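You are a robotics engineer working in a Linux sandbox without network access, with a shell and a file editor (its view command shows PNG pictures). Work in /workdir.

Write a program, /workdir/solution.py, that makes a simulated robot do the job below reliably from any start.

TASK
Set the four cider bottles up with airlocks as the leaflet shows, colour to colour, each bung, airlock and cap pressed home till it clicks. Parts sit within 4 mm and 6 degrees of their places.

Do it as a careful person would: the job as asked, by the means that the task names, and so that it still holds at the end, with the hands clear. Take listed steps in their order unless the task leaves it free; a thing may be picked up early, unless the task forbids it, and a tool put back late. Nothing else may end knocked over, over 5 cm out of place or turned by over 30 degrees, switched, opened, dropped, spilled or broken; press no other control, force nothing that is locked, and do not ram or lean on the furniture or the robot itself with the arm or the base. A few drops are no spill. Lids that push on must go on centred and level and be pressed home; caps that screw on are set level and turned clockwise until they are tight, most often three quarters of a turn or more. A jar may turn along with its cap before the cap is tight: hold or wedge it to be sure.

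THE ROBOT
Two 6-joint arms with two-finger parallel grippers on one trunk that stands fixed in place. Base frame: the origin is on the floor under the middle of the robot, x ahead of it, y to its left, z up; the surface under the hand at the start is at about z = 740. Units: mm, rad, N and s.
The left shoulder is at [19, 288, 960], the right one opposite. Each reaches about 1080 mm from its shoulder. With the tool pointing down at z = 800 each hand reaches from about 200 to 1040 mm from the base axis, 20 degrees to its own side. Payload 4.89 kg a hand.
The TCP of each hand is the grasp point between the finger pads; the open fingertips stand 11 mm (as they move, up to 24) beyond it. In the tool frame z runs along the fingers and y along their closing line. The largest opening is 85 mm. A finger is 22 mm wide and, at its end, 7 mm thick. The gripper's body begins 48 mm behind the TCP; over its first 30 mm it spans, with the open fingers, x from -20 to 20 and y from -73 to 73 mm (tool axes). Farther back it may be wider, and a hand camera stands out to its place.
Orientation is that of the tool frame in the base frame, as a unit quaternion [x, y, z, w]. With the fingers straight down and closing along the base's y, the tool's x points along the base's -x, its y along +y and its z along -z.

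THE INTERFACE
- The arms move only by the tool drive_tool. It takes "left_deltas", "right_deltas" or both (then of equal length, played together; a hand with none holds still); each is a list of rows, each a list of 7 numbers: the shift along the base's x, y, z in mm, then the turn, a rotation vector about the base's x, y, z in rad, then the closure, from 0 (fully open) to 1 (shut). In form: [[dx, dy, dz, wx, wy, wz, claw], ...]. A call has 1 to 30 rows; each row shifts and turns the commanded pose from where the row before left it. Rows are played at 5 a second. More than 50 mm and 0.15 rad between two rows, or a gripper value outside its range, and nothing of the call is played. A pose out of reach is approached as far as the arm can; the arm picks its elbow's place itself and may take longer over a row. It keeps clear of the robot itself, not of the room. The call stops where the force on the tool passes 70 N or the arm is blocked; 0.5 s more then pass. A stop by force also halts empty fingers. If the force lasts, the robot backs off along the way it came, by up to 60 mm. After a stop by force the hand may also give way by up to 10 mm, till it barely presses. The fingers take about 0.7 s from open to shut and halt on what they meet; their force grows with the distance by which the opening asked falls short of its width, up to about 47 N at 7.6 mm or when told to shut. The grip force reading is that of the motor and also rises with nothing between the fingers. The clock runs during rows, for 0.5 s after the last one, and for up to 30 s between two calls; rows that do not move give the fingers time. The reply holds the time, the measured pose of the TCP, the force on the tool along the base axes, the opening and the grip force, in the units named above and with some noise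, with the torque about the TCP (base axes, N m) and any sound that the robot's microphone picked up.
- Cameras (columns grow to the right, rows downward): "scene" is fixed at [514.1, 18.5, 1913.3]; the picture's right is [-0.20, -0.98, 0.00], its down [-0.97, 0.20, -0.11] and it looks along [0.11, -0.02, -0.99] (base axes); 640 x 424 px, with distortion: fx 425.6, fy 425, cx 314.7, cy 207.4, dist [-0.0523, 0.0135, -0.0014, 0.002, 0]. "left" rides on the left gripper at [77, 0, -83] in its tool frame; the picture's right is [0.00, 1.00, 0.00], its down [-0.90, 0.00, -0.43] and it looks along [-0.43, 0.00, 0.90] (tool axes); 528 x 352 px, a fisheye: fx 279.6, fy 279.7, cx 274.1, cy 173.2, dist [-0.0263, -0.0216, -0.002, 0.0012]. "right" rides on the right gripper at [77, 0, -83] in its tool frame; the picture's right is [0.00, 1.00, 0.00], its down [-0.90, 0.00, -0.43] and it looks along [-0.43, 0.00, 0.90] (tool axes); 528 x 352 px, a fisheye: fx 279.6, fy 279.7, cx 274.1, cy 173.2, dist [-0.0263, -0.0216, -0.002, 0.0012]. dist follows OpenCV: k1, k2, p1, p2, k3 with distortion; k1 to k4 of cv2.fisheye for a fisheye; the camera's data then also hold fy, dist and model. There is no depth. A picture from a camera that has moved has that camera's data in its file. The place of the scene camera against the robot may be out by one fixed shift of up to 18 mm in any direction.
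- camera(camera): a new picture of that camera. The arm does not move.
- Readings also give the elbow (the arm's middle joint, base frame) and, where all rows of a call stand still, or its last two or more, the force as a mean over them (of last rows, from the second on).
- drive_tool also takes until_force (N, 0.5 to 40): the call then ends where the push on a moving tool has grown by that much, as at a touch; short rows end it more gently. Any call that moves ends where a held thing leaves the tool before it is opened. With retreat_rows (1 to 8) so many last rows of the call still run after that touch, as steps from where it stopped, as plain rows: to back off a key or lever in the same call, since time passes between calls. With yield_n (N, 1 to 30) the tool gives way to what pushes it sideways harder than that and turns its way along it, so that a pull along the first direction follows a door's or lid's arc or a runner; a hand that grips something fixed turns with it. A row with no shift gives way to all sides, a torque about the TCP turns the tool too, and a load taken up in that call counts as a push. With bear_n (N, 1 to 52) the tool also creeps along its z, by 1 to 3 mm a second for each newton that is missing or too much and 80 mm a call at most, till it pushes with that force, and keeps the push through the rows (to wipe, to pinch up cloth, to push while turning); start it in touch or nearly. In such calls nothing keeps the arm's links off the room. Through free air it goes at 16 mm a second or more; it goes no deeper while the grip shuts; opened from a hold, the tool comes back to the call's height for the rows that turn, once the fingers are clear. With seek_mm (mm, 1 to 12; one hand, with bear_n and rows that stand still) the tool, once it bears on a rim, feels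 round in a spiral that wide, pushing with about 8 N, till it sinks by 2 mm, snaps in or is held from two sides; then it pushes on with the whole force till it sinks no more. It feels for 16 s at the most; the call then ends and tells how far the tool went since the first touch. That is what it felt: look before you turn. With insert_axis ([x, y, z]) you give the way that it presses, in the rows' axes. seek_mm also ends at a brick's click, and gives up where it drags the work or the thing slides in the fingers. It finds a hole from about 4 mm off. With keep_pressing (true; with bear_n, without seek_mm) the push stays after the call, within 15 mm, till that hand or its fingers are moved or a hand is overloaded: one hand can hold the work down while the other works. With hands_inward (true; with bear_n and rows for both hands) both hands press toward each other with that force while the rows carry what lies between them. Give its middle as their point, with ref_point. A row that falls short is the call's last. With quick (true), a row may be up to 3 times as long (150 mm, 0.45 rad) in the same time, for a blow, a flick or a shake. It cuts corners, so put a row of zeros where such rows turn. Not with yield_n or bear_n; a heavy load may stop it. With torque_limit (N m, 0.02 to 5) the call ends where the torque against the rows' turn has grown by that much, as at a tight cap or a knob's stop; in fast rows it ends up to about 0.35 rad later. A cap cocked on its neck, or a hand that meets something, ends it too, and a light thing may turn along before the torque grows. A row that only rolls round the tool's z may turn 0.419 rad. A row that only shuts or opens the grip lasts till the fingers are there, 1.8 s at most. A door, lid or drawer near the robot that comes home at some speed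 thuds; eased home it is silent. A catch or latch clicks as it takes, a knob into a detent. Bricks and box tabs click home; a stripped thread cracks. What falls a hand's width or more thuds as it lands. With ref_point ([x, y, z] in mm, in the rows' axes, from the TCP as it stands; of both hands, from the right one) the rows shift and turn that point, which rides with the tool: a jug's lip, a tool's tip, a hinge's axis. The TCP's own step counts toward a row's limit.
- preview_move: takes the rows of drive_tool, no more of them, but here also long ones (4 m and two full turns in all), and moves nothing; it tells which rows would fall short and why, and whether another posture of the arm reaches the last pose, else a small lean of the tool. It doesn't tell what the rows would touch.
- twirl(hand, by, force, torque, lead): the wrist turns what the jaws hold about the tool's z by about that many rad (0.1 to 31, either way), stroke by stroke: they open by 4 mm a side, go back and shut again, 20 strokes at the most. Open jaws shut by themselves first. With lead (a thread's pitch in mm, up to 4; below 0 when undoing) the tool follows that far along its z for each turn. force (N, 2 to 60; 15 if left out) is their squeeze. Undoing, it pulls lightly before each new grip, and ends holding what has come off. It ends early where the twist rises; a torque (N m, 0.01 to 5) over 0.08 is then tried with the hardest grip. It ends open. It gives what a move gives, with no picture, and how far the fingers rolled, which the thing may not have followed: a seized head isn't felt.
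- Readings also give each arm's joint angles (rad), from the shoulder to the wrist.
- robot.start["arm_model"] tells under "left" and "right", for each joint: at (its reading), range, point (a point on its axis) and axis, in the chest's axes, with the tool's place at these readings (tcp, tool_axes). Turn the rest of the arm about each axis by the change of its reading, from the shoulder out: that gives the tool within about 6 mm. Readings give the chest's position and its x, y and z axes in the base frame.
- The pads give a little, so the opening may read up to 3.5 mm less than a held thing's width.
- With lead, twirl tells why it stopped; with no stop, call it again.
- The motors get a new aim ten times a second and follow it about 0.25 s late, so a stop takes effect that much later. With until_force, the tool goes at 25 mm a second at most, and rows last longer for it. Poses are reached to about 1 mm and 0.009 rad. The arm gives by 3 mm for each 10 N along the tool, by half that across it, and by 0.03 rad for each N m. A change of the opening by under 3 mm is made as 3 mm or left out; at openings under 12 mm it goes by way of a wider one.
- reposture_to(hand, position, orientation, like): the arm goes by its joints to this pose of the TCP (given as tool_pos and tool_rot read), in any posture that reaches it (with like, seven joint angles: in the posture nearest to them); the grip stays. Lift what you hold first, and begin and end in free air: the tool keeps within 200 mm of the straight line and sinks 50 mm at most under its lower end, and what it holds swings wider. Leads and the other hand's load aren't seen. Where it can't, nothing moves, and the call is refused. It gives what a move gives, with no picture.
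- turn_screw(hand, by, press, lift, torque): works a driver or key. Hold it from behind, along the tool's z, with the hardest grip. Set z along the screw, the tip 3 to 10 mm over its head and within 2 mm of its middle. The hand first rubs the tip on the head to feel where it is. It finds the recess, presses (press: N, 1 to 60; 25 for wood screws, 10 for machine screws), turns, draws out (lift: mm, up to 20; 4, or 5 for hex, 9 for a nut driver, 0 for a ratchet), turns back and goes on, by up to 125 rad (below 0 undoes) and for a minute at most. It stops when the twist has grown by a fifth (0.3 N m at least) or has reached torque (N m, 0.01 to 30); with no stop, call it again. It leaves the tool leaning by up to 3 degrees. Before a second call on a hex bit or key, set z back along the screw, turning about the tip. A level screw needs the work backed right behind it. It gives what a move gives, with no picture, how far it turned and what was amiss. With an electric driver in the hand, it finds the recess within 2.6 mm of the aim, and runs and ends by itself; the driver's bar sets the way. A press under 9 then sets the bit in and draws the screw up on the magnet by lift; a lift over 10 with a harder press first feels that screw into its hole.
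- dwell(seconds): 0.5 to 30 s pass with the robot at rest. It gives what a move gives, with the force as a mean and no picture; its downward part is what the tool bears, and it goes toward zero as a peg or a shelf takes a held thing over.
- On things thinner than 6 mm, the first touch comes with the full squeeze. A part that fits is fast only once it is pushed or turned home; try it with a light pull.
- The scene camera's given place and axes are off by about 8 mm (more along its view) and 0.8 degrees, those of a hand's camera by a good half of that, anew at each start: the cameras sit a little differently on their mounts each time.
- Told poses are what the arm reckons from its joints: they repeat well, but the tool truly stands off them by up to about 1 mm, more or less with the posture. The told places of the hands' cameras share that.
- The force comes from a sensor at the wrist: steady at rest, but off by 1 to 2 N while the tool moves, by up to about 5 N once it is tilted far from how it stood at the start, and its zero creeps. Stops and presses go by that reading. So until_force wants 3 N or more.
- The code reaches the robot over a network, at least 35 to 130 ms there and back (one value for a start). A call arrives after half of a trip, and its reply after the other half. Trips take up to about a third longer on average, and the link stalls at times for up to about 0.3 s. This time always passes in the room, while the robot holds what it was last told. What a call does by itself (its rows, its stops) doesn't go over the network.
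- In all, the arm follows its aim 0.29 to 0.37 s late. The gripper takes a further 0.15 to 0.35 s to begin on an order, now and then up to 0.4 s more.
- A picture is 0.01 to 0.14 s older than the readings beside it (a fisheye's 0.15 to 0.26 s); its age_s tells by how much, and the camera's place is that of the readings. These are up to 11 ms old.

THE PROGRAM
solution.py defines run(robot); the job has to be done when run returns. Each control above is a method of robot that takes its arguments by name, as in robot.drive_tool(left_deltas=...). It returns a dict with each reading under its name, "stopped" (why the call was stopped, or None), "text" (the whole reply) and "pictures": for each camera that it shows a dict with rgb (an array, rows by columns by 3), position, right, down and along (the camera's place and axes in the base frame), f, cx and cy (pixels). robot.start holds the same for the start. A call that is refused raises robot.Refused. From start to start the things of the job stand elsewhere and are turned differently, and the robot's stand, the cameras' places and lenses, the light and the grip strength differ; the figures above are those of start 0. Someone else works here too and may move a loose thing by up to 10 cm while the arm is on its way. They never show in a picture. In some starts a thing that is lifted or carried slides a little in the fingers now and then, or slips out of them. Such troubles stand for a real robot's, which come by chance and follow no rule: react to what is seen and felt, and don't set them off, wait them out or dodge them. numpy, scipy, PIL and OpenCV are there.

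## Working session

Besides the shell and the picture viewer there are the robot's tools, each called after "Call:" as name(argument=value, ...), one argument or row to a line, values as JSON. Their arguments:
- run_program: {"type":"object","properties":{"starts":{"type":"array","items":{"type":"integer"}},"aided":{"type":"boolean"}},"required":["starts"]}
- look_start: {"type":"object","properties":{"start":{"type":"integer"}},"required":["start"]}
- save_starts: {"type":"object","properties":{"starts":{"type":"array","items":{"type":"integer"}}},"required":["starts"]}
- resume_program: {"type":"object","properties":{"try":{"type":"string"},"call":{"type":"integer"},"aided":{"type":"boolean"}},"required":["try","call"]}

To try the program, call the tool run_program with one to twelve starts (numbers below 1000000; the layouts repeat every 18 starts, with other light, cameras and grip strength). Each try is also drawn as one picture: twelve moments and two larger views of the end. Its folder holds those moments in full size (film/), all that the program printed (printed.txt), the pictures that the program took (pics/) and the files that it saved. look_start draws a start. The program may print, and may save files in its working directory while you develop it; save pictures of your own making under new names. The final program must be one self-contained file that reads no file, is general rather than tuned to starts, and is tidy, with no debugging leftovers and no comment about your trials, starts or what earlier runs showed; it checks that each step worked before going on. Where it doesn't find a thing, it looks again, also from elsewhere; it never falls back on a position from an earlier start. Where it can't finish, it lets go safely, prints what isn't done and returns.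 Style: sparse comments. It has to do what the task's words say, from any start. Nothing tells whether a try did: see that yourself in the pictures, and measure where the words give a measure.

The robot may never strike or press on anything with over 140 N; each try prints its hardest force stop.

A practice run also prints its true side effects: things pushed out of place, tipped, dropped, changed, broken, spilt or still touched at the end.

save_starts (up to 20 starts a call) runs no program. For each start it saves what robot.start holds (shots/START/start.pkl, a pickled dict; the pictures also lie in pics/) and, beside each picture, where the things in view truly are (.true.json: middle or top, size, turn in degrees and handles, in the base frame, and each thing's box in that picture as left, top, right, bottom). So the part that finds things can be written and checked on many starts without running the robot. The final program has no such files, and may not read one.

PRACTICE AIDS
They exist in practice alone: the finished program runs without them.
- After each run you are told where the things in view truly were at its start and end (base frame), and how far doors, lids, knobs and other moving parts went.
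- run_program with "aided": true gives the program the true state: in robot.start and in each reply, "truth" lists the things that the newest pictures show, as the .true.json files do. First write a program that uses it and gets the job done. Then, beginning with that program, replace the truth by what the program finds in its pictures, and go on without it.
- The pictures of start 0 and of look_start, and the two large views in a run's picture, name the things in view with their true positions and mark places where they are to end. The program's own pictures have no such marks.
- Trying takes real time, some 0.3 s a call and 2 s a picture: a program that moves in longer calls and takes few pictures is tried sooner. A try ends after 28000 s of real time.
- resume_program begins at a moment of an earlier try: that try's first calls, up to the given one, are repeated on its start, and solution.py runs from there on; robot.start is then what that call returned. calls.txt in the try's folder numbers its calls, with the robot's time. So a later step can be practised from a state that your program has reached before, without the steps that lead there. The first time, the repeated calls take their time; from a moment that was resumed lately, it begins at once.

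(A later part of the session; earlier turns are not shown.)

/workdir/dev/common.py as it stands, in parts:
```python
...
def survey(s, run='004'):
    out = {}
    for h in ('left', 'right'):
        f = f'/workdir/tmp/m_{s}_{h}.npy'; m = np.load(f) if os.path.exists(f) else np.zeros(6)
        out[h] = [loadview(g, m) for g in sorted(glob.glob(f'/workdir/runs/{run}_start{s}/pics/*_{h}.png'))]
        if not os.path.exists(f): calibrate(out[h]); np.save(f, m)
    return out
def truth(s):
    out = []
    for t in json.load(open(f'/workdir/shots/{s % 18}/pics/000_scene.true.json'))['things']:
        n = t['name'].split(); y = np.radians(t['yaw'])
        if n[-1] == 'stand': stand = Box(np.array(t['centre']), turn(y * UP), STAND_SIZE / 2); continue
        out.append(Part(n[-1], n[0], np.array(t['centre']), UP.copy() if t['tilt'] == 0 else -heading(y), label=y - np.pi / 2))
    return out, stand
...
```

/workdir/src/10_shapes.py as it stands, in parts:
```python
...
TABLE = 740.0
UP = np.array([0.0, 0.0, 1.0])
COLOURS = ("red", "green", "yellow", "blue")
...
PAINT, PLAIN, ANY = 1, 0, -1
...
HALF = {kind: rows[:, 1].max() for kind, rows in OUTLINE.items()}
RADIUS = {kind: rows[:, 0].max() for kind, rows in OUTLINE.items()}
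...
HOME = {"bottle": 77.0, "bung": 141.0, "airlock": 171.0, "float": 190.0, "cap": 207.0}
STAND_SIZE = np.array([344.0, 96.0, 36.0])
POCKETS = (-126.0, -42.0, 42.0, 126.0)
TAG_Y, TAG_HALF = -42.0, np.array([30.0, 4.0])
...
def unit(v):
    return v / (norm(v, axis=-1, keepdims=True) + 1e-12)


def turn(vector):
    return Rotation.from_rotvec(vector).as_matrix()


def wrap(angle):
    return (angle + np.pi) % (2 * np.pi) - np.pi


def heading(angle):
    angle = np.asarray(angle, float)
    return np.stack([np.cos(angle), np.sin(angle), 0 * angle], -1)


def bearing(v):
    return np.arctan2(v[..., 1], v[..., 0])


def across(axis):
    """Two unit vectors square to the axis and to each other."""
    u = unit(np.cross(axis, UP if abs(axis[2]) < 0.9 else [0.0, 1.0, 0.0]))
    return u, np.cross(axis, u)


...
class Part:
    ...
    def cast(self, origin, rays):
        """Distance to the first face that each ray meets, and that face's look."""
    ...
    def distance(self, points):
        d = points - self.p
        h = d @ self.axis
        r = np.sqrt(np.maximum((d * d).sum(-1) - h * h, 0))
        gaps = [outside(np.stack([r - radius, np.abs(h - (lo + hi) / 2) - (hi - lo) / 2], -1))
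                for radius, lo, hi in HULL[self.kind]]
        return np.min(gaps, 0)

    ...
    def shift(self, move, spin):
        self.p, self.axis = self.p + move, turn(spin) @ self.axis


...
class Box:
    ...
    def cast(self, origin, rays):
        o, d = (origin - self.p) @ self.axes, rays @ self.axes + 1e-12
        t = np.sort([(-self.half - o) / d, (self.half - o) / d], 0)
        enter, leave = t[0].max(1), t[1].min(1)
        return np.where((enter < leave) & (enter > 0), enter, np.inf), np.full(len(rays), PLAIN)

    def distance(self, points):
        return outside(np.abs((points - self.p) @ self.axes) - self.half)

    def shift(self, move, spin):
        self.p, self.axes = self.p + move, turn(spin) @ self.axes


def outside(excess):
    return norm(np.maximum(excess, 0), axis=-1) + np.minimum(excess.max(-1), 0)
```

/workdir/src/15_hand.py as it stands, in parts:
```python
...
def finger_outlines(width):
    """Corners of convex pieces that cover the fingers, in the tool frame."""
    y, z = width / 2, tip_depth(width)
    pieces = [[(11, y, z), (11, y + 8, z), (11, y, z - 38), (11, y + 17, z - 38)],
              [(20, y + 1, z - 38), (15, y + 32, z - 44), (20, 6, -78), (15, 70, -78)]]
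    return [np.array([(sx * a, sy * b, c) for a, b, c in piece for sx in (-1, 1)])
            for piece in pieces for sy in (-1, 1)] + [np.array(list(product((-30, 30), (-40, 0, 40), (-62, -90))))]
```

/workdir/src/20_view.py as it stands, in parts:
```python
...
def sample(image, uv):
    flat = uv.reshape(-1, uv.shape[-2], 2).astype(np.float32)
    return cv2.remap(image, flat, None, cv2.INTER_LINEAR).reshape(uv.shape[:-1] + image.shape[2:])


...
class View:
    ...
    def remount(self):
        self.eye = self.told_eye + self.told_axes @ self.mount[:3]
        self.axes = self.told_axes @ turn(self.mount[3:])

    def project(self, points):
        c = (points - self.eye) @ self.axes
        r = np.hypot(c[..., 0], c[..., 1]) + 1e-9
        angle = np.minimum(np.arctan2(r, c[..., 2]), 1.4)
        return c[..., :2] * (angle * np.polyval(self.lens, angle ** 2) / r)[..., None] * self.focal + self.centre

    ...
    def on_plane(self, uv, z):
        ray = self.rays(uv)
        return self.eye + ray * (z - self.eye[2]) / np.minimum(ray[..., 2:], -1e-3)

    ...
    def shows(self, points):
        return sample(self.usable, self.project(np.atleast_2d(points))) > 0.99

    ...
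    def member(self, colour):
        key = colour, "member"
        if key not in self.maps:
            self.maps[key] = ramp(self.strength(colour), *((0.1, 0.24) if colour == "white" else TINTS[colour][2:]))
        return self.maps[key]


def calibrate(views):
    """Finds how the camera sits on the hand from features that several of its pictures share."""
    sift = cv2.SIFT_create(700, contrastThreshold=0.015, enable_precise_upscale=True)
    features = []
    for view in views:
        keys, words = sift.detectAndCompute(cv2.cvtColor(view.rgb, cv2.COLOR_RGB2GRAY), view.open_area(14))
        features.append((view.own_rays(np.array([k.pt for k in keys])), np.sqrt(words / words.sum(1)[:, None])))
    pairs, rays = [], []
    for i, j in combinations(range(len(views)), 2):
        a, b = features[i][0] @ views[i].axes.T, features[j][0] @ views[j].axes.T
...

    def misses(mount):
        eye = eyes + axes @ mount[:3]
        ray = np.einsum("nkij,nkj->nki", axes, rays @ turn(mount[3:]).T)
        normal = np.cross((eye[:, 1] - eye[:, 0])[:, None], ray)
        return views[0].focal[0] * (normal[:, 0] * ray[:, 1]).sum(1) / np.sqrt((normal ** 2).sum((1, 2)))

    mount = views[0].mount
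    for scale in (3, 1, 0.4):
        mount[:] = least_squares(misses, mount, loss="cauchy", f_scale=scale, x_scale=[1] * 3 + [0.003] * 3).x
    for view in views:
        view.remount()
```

View /workdir/tmp/a.png

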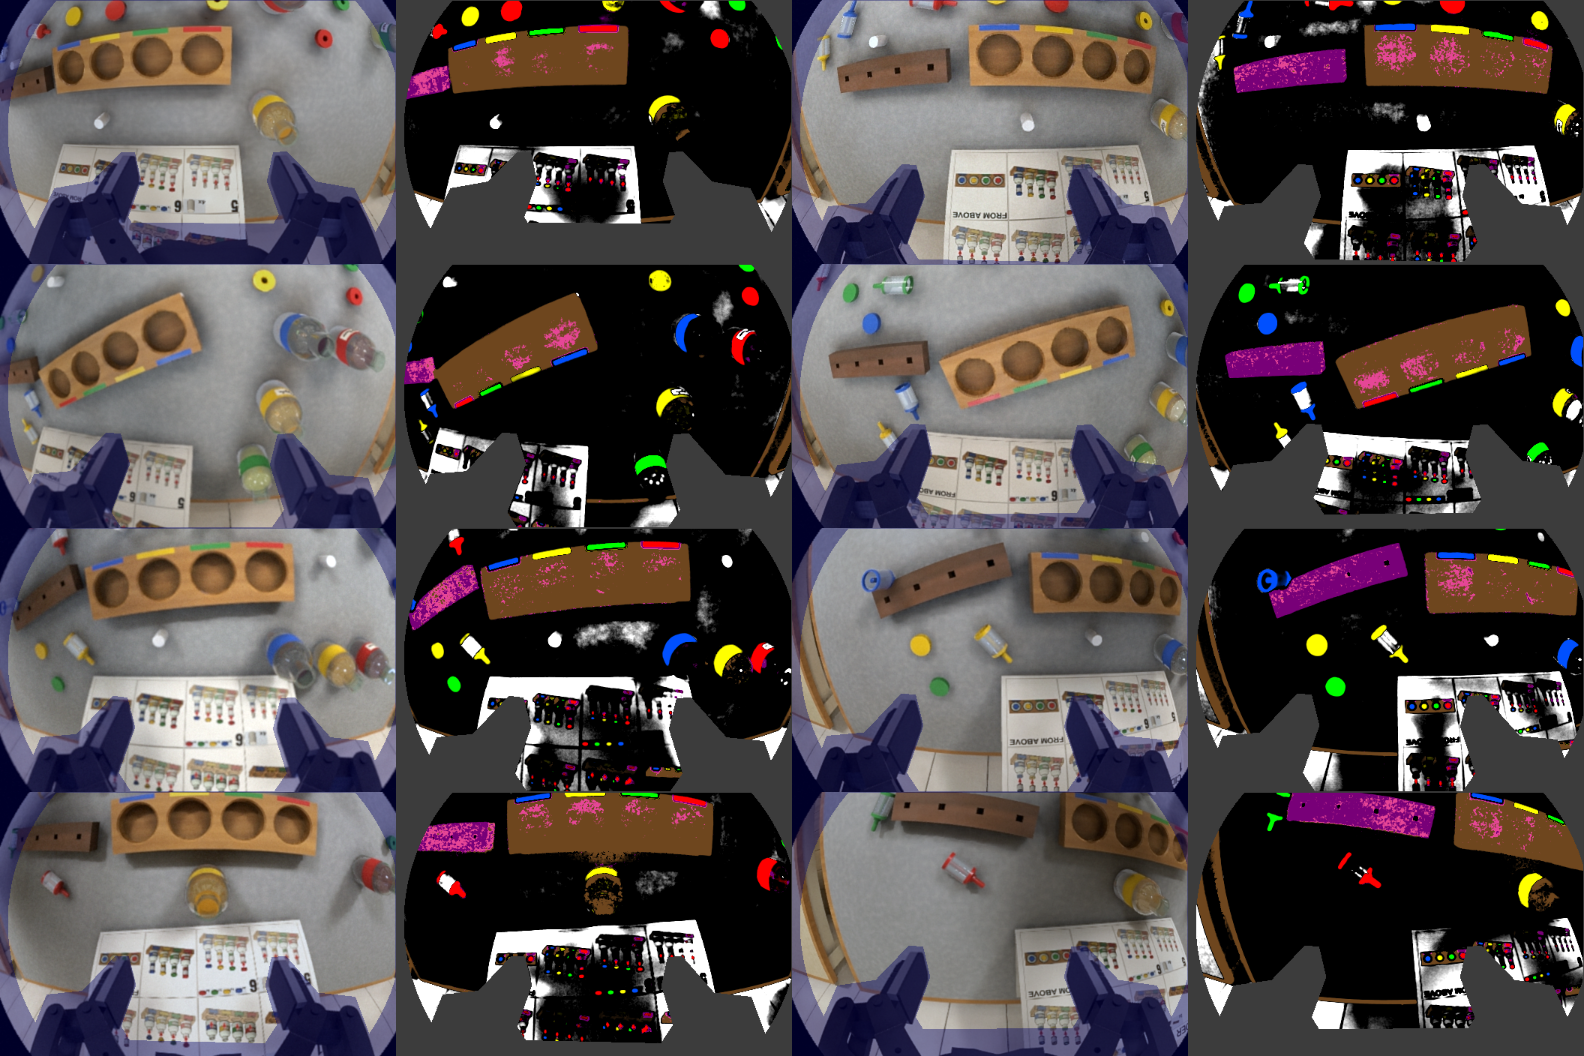

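```bash
cd /workdir && python3 - <<'E'
s=open('src/10_shapes.py').read()
s=s.replace('''        return np.where((enter < leave) & (enter > 0), enter, np.inf), np.full(len(rays), PLAIN)
''','''        hit = (enter < leave) & (enter > 0)
        return np.where(hit, enter, np.inf), np.where(hit, PAINT, PLAIN)

    def lines(self, eye, pitch):
        points, tangents = [], []
        for i, a, b in product(range(3), (-1, 1), (-1, 1)):
            s = np.linspace(-1, 1, int(self.half[i] / pitch) + 3)[1:-1]
            points.append(np.roll(np.stack([s, a + 0 * s, b + 0 * s], 1), i, 1) * self.half)
            tangents.append(np.tile(self.axes[:, i], (len(s), 1)))
        return self.p + np.vstack(points) @ self.axes.T, np.vstack(tangents)
''')
s=s.replace('STAND_SIZE = np.array([344.0, 96.0, 36.0])','STAND_SIZE = np.array([344.0, 96.0, 36.0])\nRACK_SIZE = np.array([240.0, 55.0, 30.0])')
open('src/10_shapes.py','w').write(s)
s=open('src/15_hand.py').read()
s=s.replace("(-30, 30), (-40, 0, 40), (-62, -90)","(-24, 24), (-40, 0, 40), (-66, -90)")
open('src/15_hand.py','w').write(s)
s=open('src/20_view.py').read()
s=s.replace('''    """Finds how the camera sits on the hand from features that several of its pictures share."""''','''    """Finds how the camera sits on the hand from features that its pictures share. Returns their places."""''')
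s=s.replace('''    def misses(mount):
        eye = eyes + axes @ mount[:3]
        ray = np.einsum("nkij,nkj->nki", axes, rays @ turn(mount[3:]).T)
''','''    def sight_lines(mount):
        return eyes + axes @ mount[:3], np.einsum("nkij,nkj->nki", axes, rays @ turn(mount[3:]).T)

    def misses(mount):
        eye, ray = sight_lines(mount)
''')
s=s.replace('''        view.remount()

''','''        view.remount()
    eye, ray = sight_lines(mount)
    sure = (np.abs(misses(mount)) < 0.6) & ((ray[:, 0] * ray[:, 1]).sum(1) < 0.985)
    square = np.eye(3) - ray[sure][..., None] * ray[sure][..., None, :]
    return np.linalg.solve(square.sum(1), (square @ eye[sure][..., None]).sum(1))[..., 0]

''')
open('src/20_view.py','w').write(s)
E
cat > src/30_find.py <<'E'
def first_hit(things, view, uv):
    """For each pixel, the index of the nearest thing (-1 for none) and its look there."""
    rays = view.rays(uv.reshape(-1, 2))
    depth, look = np.moveaxis(np.array([thing.cast(view.eye, rays) for thing in things]), 1, 0)
    nearest = depth.argmin(0)
    return (np.where(np.isfinite(depth.min(0)), nearest, -1).reshape(uv.shape[:-1]),
            look[nearest, np.arange(len(rays))].reshape(uv.shape[:-1]))


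def in_line(thing, scene, view):
    """The thing, followed by whatever may overlap it in the picture."""
    def cone(t):
        size = norm(t.half) if isinstance(t, Box) else np.hypot(HALF[t.kind], RADIUS[t.kind])
        return np.arcsin(min(1, size / norm(t.p - view.eye)))

    ray = unit(thing.p - view.eye)
    return [thing] + [t for t in scene if t is not thing
                      and unit(t.p - view.eye) @ ray > np.cos(cone(t) + cone(thing))]


def edges(thing, view, scene, reach):
    """Measures the paint's border: its points, their pull on the picture, how far off they show, how many were due."""
    points, tangents = thing.lines(view.eye, 3 * norm(thing.p - view.eye) / view.focal[0])
    uv = view.project(points)
    normal = unit(view.project(points + 0.1 * tangents) - uv)[:, ::-1] * [1, -1]
    things = in_line(thing, scene, view)
    who, look = first_hit(things, view, uv[:, None] + np.array([-2.5, -1.2, -0.12, 0.12, 1.2, 2.5])[:, None] * normal[:, None])
    own = (who == 0) & (look == PAINT)
    alike = np.array([t.colour == thing.colour for t in things] + [False])[who] & (look == PAINT)
    forward = own[:, 1:3].all(1) & ~alike[:, 3:].any(1)
    keep = (forward | (own[:, 3:5].all(1) & ~alike[:, :3].any(1))) & view.shows(points)
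    if not keep.any():
        return np.zeros((0, 3)), np.zeros((0, 3)), np.zeros(0), 0
    normal = np.where(forward[:, None], normal, -normal)[keep]
    points, uv = points[keep], uv[keep]

    def profile(image, offsets):
        return sample(image, uv[:, None] + offsets[..., None] * normal[:, None])

    offsets = np.arange(-reach, reach + 0.1, 0.5)
    strength = view.strength(thing.colour)
    step = (profile(strength, offsets - 1.3) - profile(strength, offsets + 1.3)) * (1 - 0.35 * (offsets / reach) ** 2)
    off = offsets[step.argmax(1)]
    for _ in range(2):
        rgb = profile(view.balanced, off[:, None] + np.linspace(-2.25, 2.25, 10))
        change = rgb[:, 0] - rgb[:, -1]
        level = ((rgb - rgb[:, -1:]) * change[:, None]).sum(-1) / ((change ** 2).sum(-1)[:, None] + 1e-6)
        off = off + np.clip(0.5 * np.clip(level, 0, 1).sum(1) - 2.5, -1, 1)
    found = (step.max(1) > 0.08) & (norm(change, axis=1) > 0.1)
    pull = np.stack([((view.project(points + 0.1 * e) - uv) * normal).sum(1) * 10 for e in np.eye(3)], 1)
    return points[found], pull[found], off[found], len(points)


def fit(things, views, scene, spread, frame=np.eye(3), pivot=None, reaches=(5, 3, 2)):
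    """Moves the things as one body onto their borders in the pictures.

    `spread` is how far they may be off: three shifts along and three turns about the frame's axes.
    Returns the share of the border that was found in place, and the number of such points.
    """
    pivot = things[0].p if pivot is None else pivot
    stiffness, total = np.diag(1 / np.square(spread, dtype=float)), np.zeros(6)
    for reach in reaches:
        seen = [edges(thing, view, scene, reach) for thing in things for view in views]
        points, pull, off = (np.concatenate([s[i] for s in seen]) for i in range(3))
        if len(off) < 5:
            return 0.0, 0
        slope = np.hstack([pull @ frame, np.cross(points - pivot, pull) @ frame])
        step = np.zeros(6)
        for scale in np.geomspace(reach, max(0.45, reach / 5), 5):
            weighted = slope.T / (1 + ((off - slope @ step) / scale) ** 2)
            step = np.linalg.solve(weighted @ slope + stiffness, weighted @ off - stiffness @ total)
        total += step
        move, spin = frame @ step[:3], frame @ step[3:]
        for thing in things:
            thing.shift(move + (turn(spin) - np.eye(3)) @ (thing.p - pivot), spin)
        pivot = pivot + move
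    count = int((np.abs(off - slope @ step) < 1).sum())
    return count / sum(s[3] for s in seen), count


ON_TABLE = (20, 20, 0.01, 1e-4, 1e-4, 0.5)


def agreement(part, view, scene):
    """Overlap between the part's paint and that colour in the picture, and the pixels of paint in view."""
    scale = view.focal[0] / norm(part.p - view.eye)
    u, v = across(part.axis)
    corners = np.array(list(product((-1, 1), repeat=3))) * [RADIUS[part.kind] + 3, RADIUS[part.kind] + 3, HALF[part.kind] + 3]
    corners = view.project(part.p + corners @ np.array([u, v, part.axis]))
    lo, hi = corners.min(0), corners.max(0)
    if (hi < 0).any() or (lo > view.rgb.shape[1::-1]).any():
        return 0.0, 0.0
    pitch = max(1.0, (hi - lo).max() / 34)
    uv = np.stack(np.meshgrid(*(np.arange(a, b + pitch, pitch) for a, b in zip(lo, hi))), -1)
    who, look = first_hit(in_line(part, scene, view), view, uv)
    paint = (who == 0) & (look == PAINT)
    size = 2 * int(np.ceil(4.5 * scale / pitch)) + 1
    around = cv2.dilate((who == 0).astype(np.uint8), cv2.getStructuringElement(cv2.MORPH_ELLIPSE, (size, size))) > 0
    counts = around & (who <= 0) & (look != ANY) & (sample(view.usable, uv) > 0.99)
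    if (counts & (who == 0)).sum() <= 0.6 * np.isfinite(part.cast(view.eye, view.rays(uv.reshape(-1, 2)))[0]).sum():
        return 0.0, 0.0
    shown, paint = sample(view.member(part.colour), uv)[counts], paint[counts]
    return np.minimum(shown, paint).sum() / (np.maximum(shown, paint).sum() + 1e-6), paint.sum() * pitch ** 2


def score(part, views, scene):
    overlap, area = np.array([agreement(part, view, scene) for view in views]).T
    return float(overlap @ np.sqrt(area) / (np.sqrt(area).sum() + 2))


def best_views(p, views, count=8):
    return sorted((v for v in views if v.shows(p)[0]), key=lambda v: norm(p - v.eye))[:count]


def resting_guesses(kind, colour, view, uv, upset):
    """Ways in which the part could rest on the table with a patch of its paint at this pixel."""
    def at(height):
        return view.on_plane(uv, TABLE + height) * [1, 1, 0] + TABLE * UP

    half, radius = HALF[kind], RADIUS[kind]
    patch = {"bottle": -8, "bung": 7, "airlock": -14, "float": 12, "cap": 3}[kind]
    foot = at(half + patch)
    if kind == "bottle":
        foot = foot + 24 * unit((foot - view.eye) * [1, 1, 0])
    poses = [(foot + half * UP, UP)]
    if kind == "airlock":
        poses.append((at(2 * half - 4) + half * UP, UP))
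    if kind == "float":
        poses += [(at(height) + half * UP, UP) for height in (half, 2 * half)]
    if kind == "airlock" or (upset and kind == "bung"):
        poses.append((at(half - patch) + half * UP, -UP))
    if kind == "airlock" or (upset and kind != "cap"):
        patch = 0 if kind == "float" else patch
        poses += [(at(radius + 4) + radius * UP - patch * a, a) for a in heading(np.arange(14) * np.pi / 7)]
    return [Part(kind, colour, p, axis.copy()) for p, axis in poses]


def on_table(p):
    return 380 < p[0] < 1250 and abs(p[1]) < 850


def detect(colour, views, scene, upset=False):
    """The parts of this colour that rest on the table, surest first, each with its score."""
    found = []
    for view in views:
        mask = (view.member(colour) * view.usable > 0.5).astype(np.uint8)
        if colour == "white":
            mask = cv2.morphologyEx(mask, cv2.MORPH_OPEN, np.ones((5, 5), np.uint8))
        _, labels, stats, middles = cv2.connectedComponentsWithStats(mask)
        for i in np.argsort(-stats[1:, 4]) + 1:
            spot = view.on_plane(middles[i], TABLE + 25)
            area = stats[i, 4] * (norm(spot - view.eye) / view.focal[0]) ** 2
            if stats[i, 4] < 25 or not 100 < area < 5000 or norm(spot - view.eye) > 650 or not on_table(spot):
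                continue
            sure = [part for part, quality in found if quality > 0.62] + [t for t in scene if t.colour == colour]
            if sure and (first_hit(sure, view, np.argwhere(labels == i)[::5, ::-1] * 1.0)[0] >= 0).mean() > 0.6:
                continue
            for kind in ("float",) if colour == "white" else ("bottle", "bung", "airlock", "cap"):
                guesses = [g for g in resting_guesses(kind, colour, view, middles[i], upset)
                           if all(t.distance(g.p) > 4 for t in scene)
                           and all(t.cast(view.eye, view.rays(middles[i:i + 1]))[0] > norm(g.p - view.eye) - 45 for t in scene)]
                marks = [agreement(g, view, scene)[0] for g in guesses]
                if max(marks, default=0) < 0.25:
                    continue
                part = guesses[np.argmax(marks)]
                fit([part], [view], scene, ON_TABLE, reaches=(7, 4, 3))
                others = best_views(part.p, views)
                if len(others) > 1:
                    fit([part], others, scene, ON_TABLE, reaches=(3, 2))
                if others:
                    found.append((part, score(part, others, scene)))
    chosen = []
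    for part, quality in sorted(found, key=lambda f: -f[1]):
        if quality > 0.4 and all(min(c.distance(part.p), part.distance(c.p)) > 4 for c, _ in chosen):
            chosen.append((part, quality))
    return chosen


def plan_view(views, colour, points):
    """How much of the colour the views show at these points."""
    total, weight = 0, 1e-3
    for view in views:
        w = view.shows(points) * (300 / norm(points - view.eye, axis=-1)) ** 2
        total, weight = total + w * sample(view.member(colour), view.project(points)), weight + w
    return (total / weight).astype(np.float32)


def find_block(views, colour, size, scene=()):
    """The block of this colour and size on the table, or None."""
    cell = 4.0
    x, y = np.meshgrid(np.arange(400, 1200, cell), np.arange(-760, 760, cell))
    points = np.stack([x, y, 0 * x + TABLE + size[2]], -1)
    shown = plan_view(views, colour, points)
    span = np.arange(-52, 53) * cell
    best = (0.45, None)
    for yaw in np.radians(np.arange(0, 180, 3)):
        axes = turn(yaw * UP)
        gap = outside(np.abs(np.stack(np.meshgrid(span, span), -1) @ axes[:2, :2]) - size[:2] / 2)
        inner, border = gap < 0, (gap > 6) & (gap < 26)
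        match = cv2.filter2D(shown, -1, (inner / inner.sum() - border / border.sum()).astype(np.float32))
        if match.max() > best[0]:
            best = (match.max(), Box(points.reshape(-1, 3)[match.argmax()] - size[2] / 2 * UP, axes, size / 2, colour))
    block = best[1]
    if block and best_views(block.p, views):
        fit([block], best_views(block.p, views), scene, ON_TABLE, reaches=(7, 4, 2))
    return block


def read_tags(stand, views):
    """Turns the stand's frame so that its tags lie at -y, and returns each colour's pocket along x."""
    along = np.linspace(-25, 25, 11)
    local = np.array([[(x + a, TAG_Y, stand.half[2]) for a in along] for x in POCKETS])
    readings = []
    for axes in (stand.axes, stand.axes * [-1, -1, 1]):
        shown = np.array([plan_view(views, c, stand.p + local @ axes.T).mean(1) for c in COLOURS])
        rows, pockets = linear_sum_assignment(-shown)
        readings.append((shown[rows, pockets].mean(), axes, pockets))
    quality, stand.axes, pockets = max(readings, key=lambda r: r[0])
    return {c: POCKETS[i] for c, i in zip(COLOURS, pockets)} if quality > 0.25 else None


def find_leaflet(points):
    """A slab round the leaning board on which many of the features lie, or None."""
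    points = points[(points[:, 2] > TABLE + 10) & (points[:, 2] < TABLE + 350) & (norm(points[:, :2], axis=1) < 1500)]
    if len(points) < 30:
        return None
    trios = points[np.random.default_rng(0).integers(len(points), size=(3000, 3))]
    normals = unit(np.cross(trios[:, 1] - trios[:, 0], trios[:, 2] - trios[:, 0]))
    near = np.abs(points @ normals.T - (trios[:, 0] * normals).sum(1)) < 3
    on = points[near[:, np.argmax(near.sum(0) * (np.abs(np.abs(normals[:, 2]) - 0.55) < 0.35))]]
    if len(on) < 25:
        return None
    normal = np.linalg.svd(on - on.mean(0), full_matrices=False)[2][2]
    normal *= np.sign(normal[2])
    side = unit(np.cross(UP, normal))
    axes = np.array([side, np.cross(normal, side), normal]).T
    local = (on - on.mean(0)) @ axes
    lo = np.array([np.percentile(local[:, 0], 2) - 35, (TABLE - on[:, 2].mean()) / axes[2, 1], -150])
    hi = np.array([np.percentile(local[:, 0], 98) + 35, lo[1] + 300, 2])
    return Box(on.mean(0) + axes @ (lo + hi) / 2, axes, (hi - lo) / 2, "paper")


E
cat > dev/t_det.py <<'E'
from common import *
for s in map(int,sys.argv[1:]):
    S=survey(s); parts,stand=truth(s); vs=S['left']+S['right']; t0=time.time()
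    pts=np.vstack([calibrate(S[h]) for h in S]); t1=time.time()
    leaf=find_leaflet(pts); st=find_block(vs,'wood',STAND_SIZE); rk=find_block(vs,'brown',RACK_SIZE); tags=read_tags(st,vs); t2=time.time()
    print('==',s,'stand',st.p-stand.p,np.degrees(wrap(bearing(st.axes[:,0])-bearing(stand.axes[:,0]))).round(1),list(tags.values()),'rack',rk.p,np.degrees(bearing(rk.axes[:,0])).round(),'leaf foot',leaf.p+leaf.axes@(leaf.half*[0,-1,1]),leaf.axes[:,2],leaf.half[0].round())
    scene=[leaf,st,rk]; got=[]
    for c in COLOURS+('white',):
        d=detect(c,vs,scene+([g for g in got] if c=='white' else []))
        line=''
        for p,q in d:
            t=[t for t in parts if t.kind==p.kind and t.colour==p.colour]
            t=min(t,key=lambda t:norm(t.p-p.p)) if t else None
            line+=' %s %.2f %s%s;'%(p.kind[:4],q,(p.p-t.p)[:2].round(1) if t else p.p[:2].round(),'' if t is None or p.kind!='airlock' else ' %.0fdeg'%np.degrees(np.arccos(min(1,p.axis@t.axis))))
            got.append(p)
        print('  ',c[0],line.replace('  ',' '))
    print('   time %.1f %.1f %.1f'%(t1-t0,t2-t1,time.time()-t2))
E
python3 dev/t_det.py 0 1 3 9
```

```text
== 0 stand [ 0.06 -0.26 -0.  ] 0.0 [-126.0, -42.0, 42.0, 126.0] rack [ 820.07 -330.45  755.  ] 90.0 leaf foot [982.53  -9.49 740.99] [-0.87 -0.01  0.5 ] 220.0
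   r  cap 0.92 [ 0.1 -0.8]; bung 0.90 [-0.6 -0.1]; airl 0.84 [-0.4 -0.6] 0deg;
   g  bung 0.90 [-0.8 0.1]; cap 0.84 [-0.4 0.3]; airl 0.83 [-0.1 -0.2] 0deg; bott 0.52 [-0.1 0.5];
   y  cap 0.83 [ 700. -130.]; bung 0.76 [-0.2 -0.1]; airl 0.67 [ 751. -510.]; bung 0.46 [184.9 92.8];
   b  cap 0.89 [ 593. -231.]; bung 0.81 [581. 36.]; airl 0.81 [ 696. -418.]; bung 0.44 [667. 47.];
   w  floa 0.91 [-0.6 0.1]; floa 0.46 [-219.7 -26.9];
   time 2.2 3.2 29.5
== 1 stand [ 1.29 -0.17  0.  ] 0.2 [-126.0, -42.0, 42.0, 126.0] rack [ 870.98 -380.1   755.  ] 90.0 leaf foot [1045.4  -105.58  741.  ] [-0.86  0.06  0.5 ] 230.0
   r  cap 0.89 [0.3 0.1]; bung 0.88 [ 0.8 -0.4]; airl 0.72 [ 0.3 -0.1] 0deg;
   g  cap 0.92 [ 0.1 -0.4]; bung 0.89 [ 1.5 -0.8]; airl 0.83 [ 0. -0.] 0deg; airl 0.49 [344.6 547. ] 90deg;
   y  bung 0.89 [1.3 0.4]; cap 0.85 [ 647. -234.]; airl 0.73 [1053. -389.];
   b  cap 0.93 [ 797. -377.]; bung 0.89 [653. 327.]; airl 0.75 [ 963. -308.];
   w  floa 0.89 [1. 0.2]; floa 0.89 [0.5 0.6]; floa 0.89 [1.5 0.1]; floa 0.83 [-0.1 0.5]; floa 0.47 [-52.5 268.6]; floa 0.43 [-93.9 347.9]; floa 0.43 [-101.5 -90.3];
   time 2.4 2.6 23.4
== 3 stand [-1.24  0.31  0.  ] 0.0 [-126.0, -42.0, 42.0, 126.0] rack [ 719.23 -329.83  755.  ] 90.0 leaf foot [875.27 -66.16 741.  ] [-0.86  0.02  0.5 ] 227.0
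   r  bung 0.90 [-1.1 0.4]; cap 0.89 [-0.5 0. ]; airl 0.83 [-1.3 -0.2] 0deg; airl 0.47 [320.1 594. ] 90deg; bung 0.46 [395.8 80.4];
   g  bung 0.90 [-0.7 0.5]; cap 0.86 [-1. -0.1]; airl 0.63 [-0.3 0.7] 0deg; bung 0.46 [ 63.8 256.2]; airl 0.44 [-29.5 914.1] 180deg;
   y  bung 0.91 [-0.6 0.5]; cap 0.90 [ 860. -471.]; airl 0.72 [ 630. -365.]; bung 0.40 [ 256.3 -272.4];
   b  bung 0.88 [801. 226.]; cap 0.84 [ 523. -433.]; airl 0.73 [ 841. -346.];
   w  floa 0.82 [-0.3 0.2]; floa 0.82 [-0.1 1.6]; floa 0.46 [-159.9 -153. ]; floa 0.45 [-159.7 -56.6];
   time 2.2 2.7 26.2
== 9 stand [ 0.84 -0.24  0.  ] -0.2 [-126.0, -42.0, 42.0, 126.0] rack [ 796.48 -229.02  755.  ] 105.0 leaf foot [973.13  54.64 740.99] [-0.87 -0.01  0.5 ] 192.0
   r  bung 0.91 [0.8 0.2]; cap 0.89 [-0.4 -0. ]; airl 0.83 [-0.3 -0.8] 0deg; bott 0.56 [0.8 0.6];
   g  cap 0.90 [ 0.6 -0.1]; bung 0.90 [0.7 0.3]; airl 0.83 [ 0.2 -0.5] 0deg; bott 0.59 [0.2 0.9];
   y  cap 0.91 [ 917. -272.]; bung 0.91 [ 0.9 -0.2]; bott 0.80 [1.2 0.1]; airl 0.70 [ 915. -129.];
   b  cap 0.89 [546. 50.]; bung 0.87 [738. 586.]; airl 0.48 [891. 258.]; bung 0.47 [910. 267.]; airl 0.44 [ 783. -322.];
   w  floa 0.88 [ 0.8 -0.2]; floa 0.88 [0.8 0.3]; floa 0.46 [-199.2 169.2];
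   time 3.5 3.5 29.9
```

```bash
cd /workdir && ls -la src dev tmp runs | head -150
```

```text
dev:
total 40
drwxr-xr-x 2 agent agent 4096 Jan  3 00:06 .
drwxr-xr-x 9 agent agent 4096 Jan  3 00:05 ..
-rw-r--r-- 1 agent agent 1731 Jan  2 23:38 base0.py
-rw-r--r-- 1 agent agent 1863 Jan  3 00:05 common.py
-rw-r--r-- 1 agent agent  927 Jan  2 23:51 exp_head.py
-rw-r--r-- 1 agent agent 2987 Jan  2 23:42 t_cal.py
-rw-r--r-- 1 agent agent 2179 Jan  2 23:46 t_cal2.py
-rw-r--r-- 1 agent agent  602 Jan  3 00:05 t_col.py
-rw-r--r-- 1 agent agent 1253 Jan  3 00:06 t_det.py
-rw-r--r-- 1 agent agent 1935 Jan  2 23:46 t_dim.py

runs:
total 60
drwxr-xr-x 15 agent agent 4096 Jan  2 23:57 .
drwxr-xr-x  9 agent agent 4096 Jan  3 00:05 ..
drwxr-xr-x  3 agent agent 4096 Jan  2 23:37 002_start1
drwxr-xr-x  4 agent agent 4096 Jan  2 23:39 003_start0
drwxr-xr-x  4 agent agent 4096 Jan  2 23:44 004_start0
drwxr-xr-x  4 agent agent 4096 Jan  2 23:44 004_start1
drwxr-xr-x  4 agent agent 4096 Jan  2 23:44 004_start12
drwxr-xr-x  4 agent agent 4096 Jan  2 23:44 004_start14
drwxr-xr-x  4 agent agent 4096 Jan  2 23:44 004_start16
drwxr-xr-x  4 agent agent 4096 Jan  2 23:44 004_start3
drwxr-xr-x  4 agent agent 4096 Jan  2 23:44 004_start5
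drwxr-xr-x  4 agent agent 4096 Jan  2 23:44 004_start9
drwxr-xr-x  4 agent agent 4096 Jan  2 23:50 005_start0
drwxr-xr-x  4 agent agent 4096 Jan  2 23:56 006_start0
drwxr-xr-x  4 agent agent 4096 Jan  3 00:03 007_start0

src:
total 44
drwxr-xr-x 2 agent agent  4096 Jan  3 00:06 .
drwxr-xr-x 9 agent agent  4096 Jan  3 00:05 ..
-rw-r--r-- 1 agent agent  7316 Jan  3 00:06 10_shapes.py
-rw-r--r-- 1 agent agent  1309 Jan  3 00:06 15_hand.py
-rw-r--r-- 1 agent agent  7485 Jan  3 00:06 20_view.py
-rw-r--r-- 1 agent agent 12631 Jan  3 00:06 30_find.py

tmp:
total 18960
drwxr-xr-x 2 agent agent    4096 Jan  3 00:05 .
drwxr-xr-x 9 agent agent    4096 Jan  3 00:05 ..
-rw-r--r-- 1 agent agent 1839733 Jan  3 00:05 a.png
-rw-r--r-- 1 agent agent 3515300 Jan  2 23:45 b.png
-rw-r--r-- 1 agent agent 3105612 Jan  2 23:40 c.png
-rw-r--r-- 1 agent agent 2461984 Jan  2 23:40 d.png
-rw-r--r-- 1 agent agent  943083 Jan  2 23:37 leaf.png
-rw-r--r-- 1 agent agent     176 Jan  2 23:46 m_0_left.npy
-rw-r--r-- 1 agent agent     176 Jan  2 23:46 m_0_right.npy
-rw-r--r-- 1 agent agent     176 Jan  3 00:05 m_14_left.npy
-rw-r--r-- 1 agent agent     176 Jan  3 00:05 m_14_right.npy
-rw-r--r-- 1 agent agent     176 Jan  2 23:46 m_1_left.npy
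-rw-r--r-- 1 agent agent     176 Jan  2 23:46 m_1_right.npy
-rw-r--r-- 1 agent agent     176 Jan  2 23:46 m_3_left.npy
-rw-r--r-- 1 agent agent     176 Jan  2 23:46 m_3_right.npy
-rw-r--r-- 1 agent agent     176 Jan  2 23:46 m_5_left.npy
-rw-r--r-- 1 agent agent     176 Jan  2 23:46 m_5_right.npy
-rw-r--r-- 1 agent agent     176 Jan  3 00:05 m_9_left.npy
-rw-r--r-- 1 agent agent     176 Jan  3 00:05 m_9_right.npy
-rw-r--r-- 1 agent agent     176 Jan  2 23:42 m_left.npy
-rw-r--r-- 1 agent agent     176 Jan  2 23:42 m_right.npy
-rw-r--r-- 1 agent agent     673 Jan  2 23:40 mont.py
-rw-r--r-- 1 agent agent 2401148 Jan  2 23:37 scenes0.png
-rw-r--r-- 1 agent agent 2577360 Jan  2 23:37 scenes1.png
-rw-r--r-- 1 agent agent 2438826 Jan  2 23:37 scenes2.png
-rw-r--r-- 1 agent agent   28741 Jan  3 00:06 sol.py
-rw-r--r-- 1 agent agent     745 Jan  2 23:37 truth.py
```

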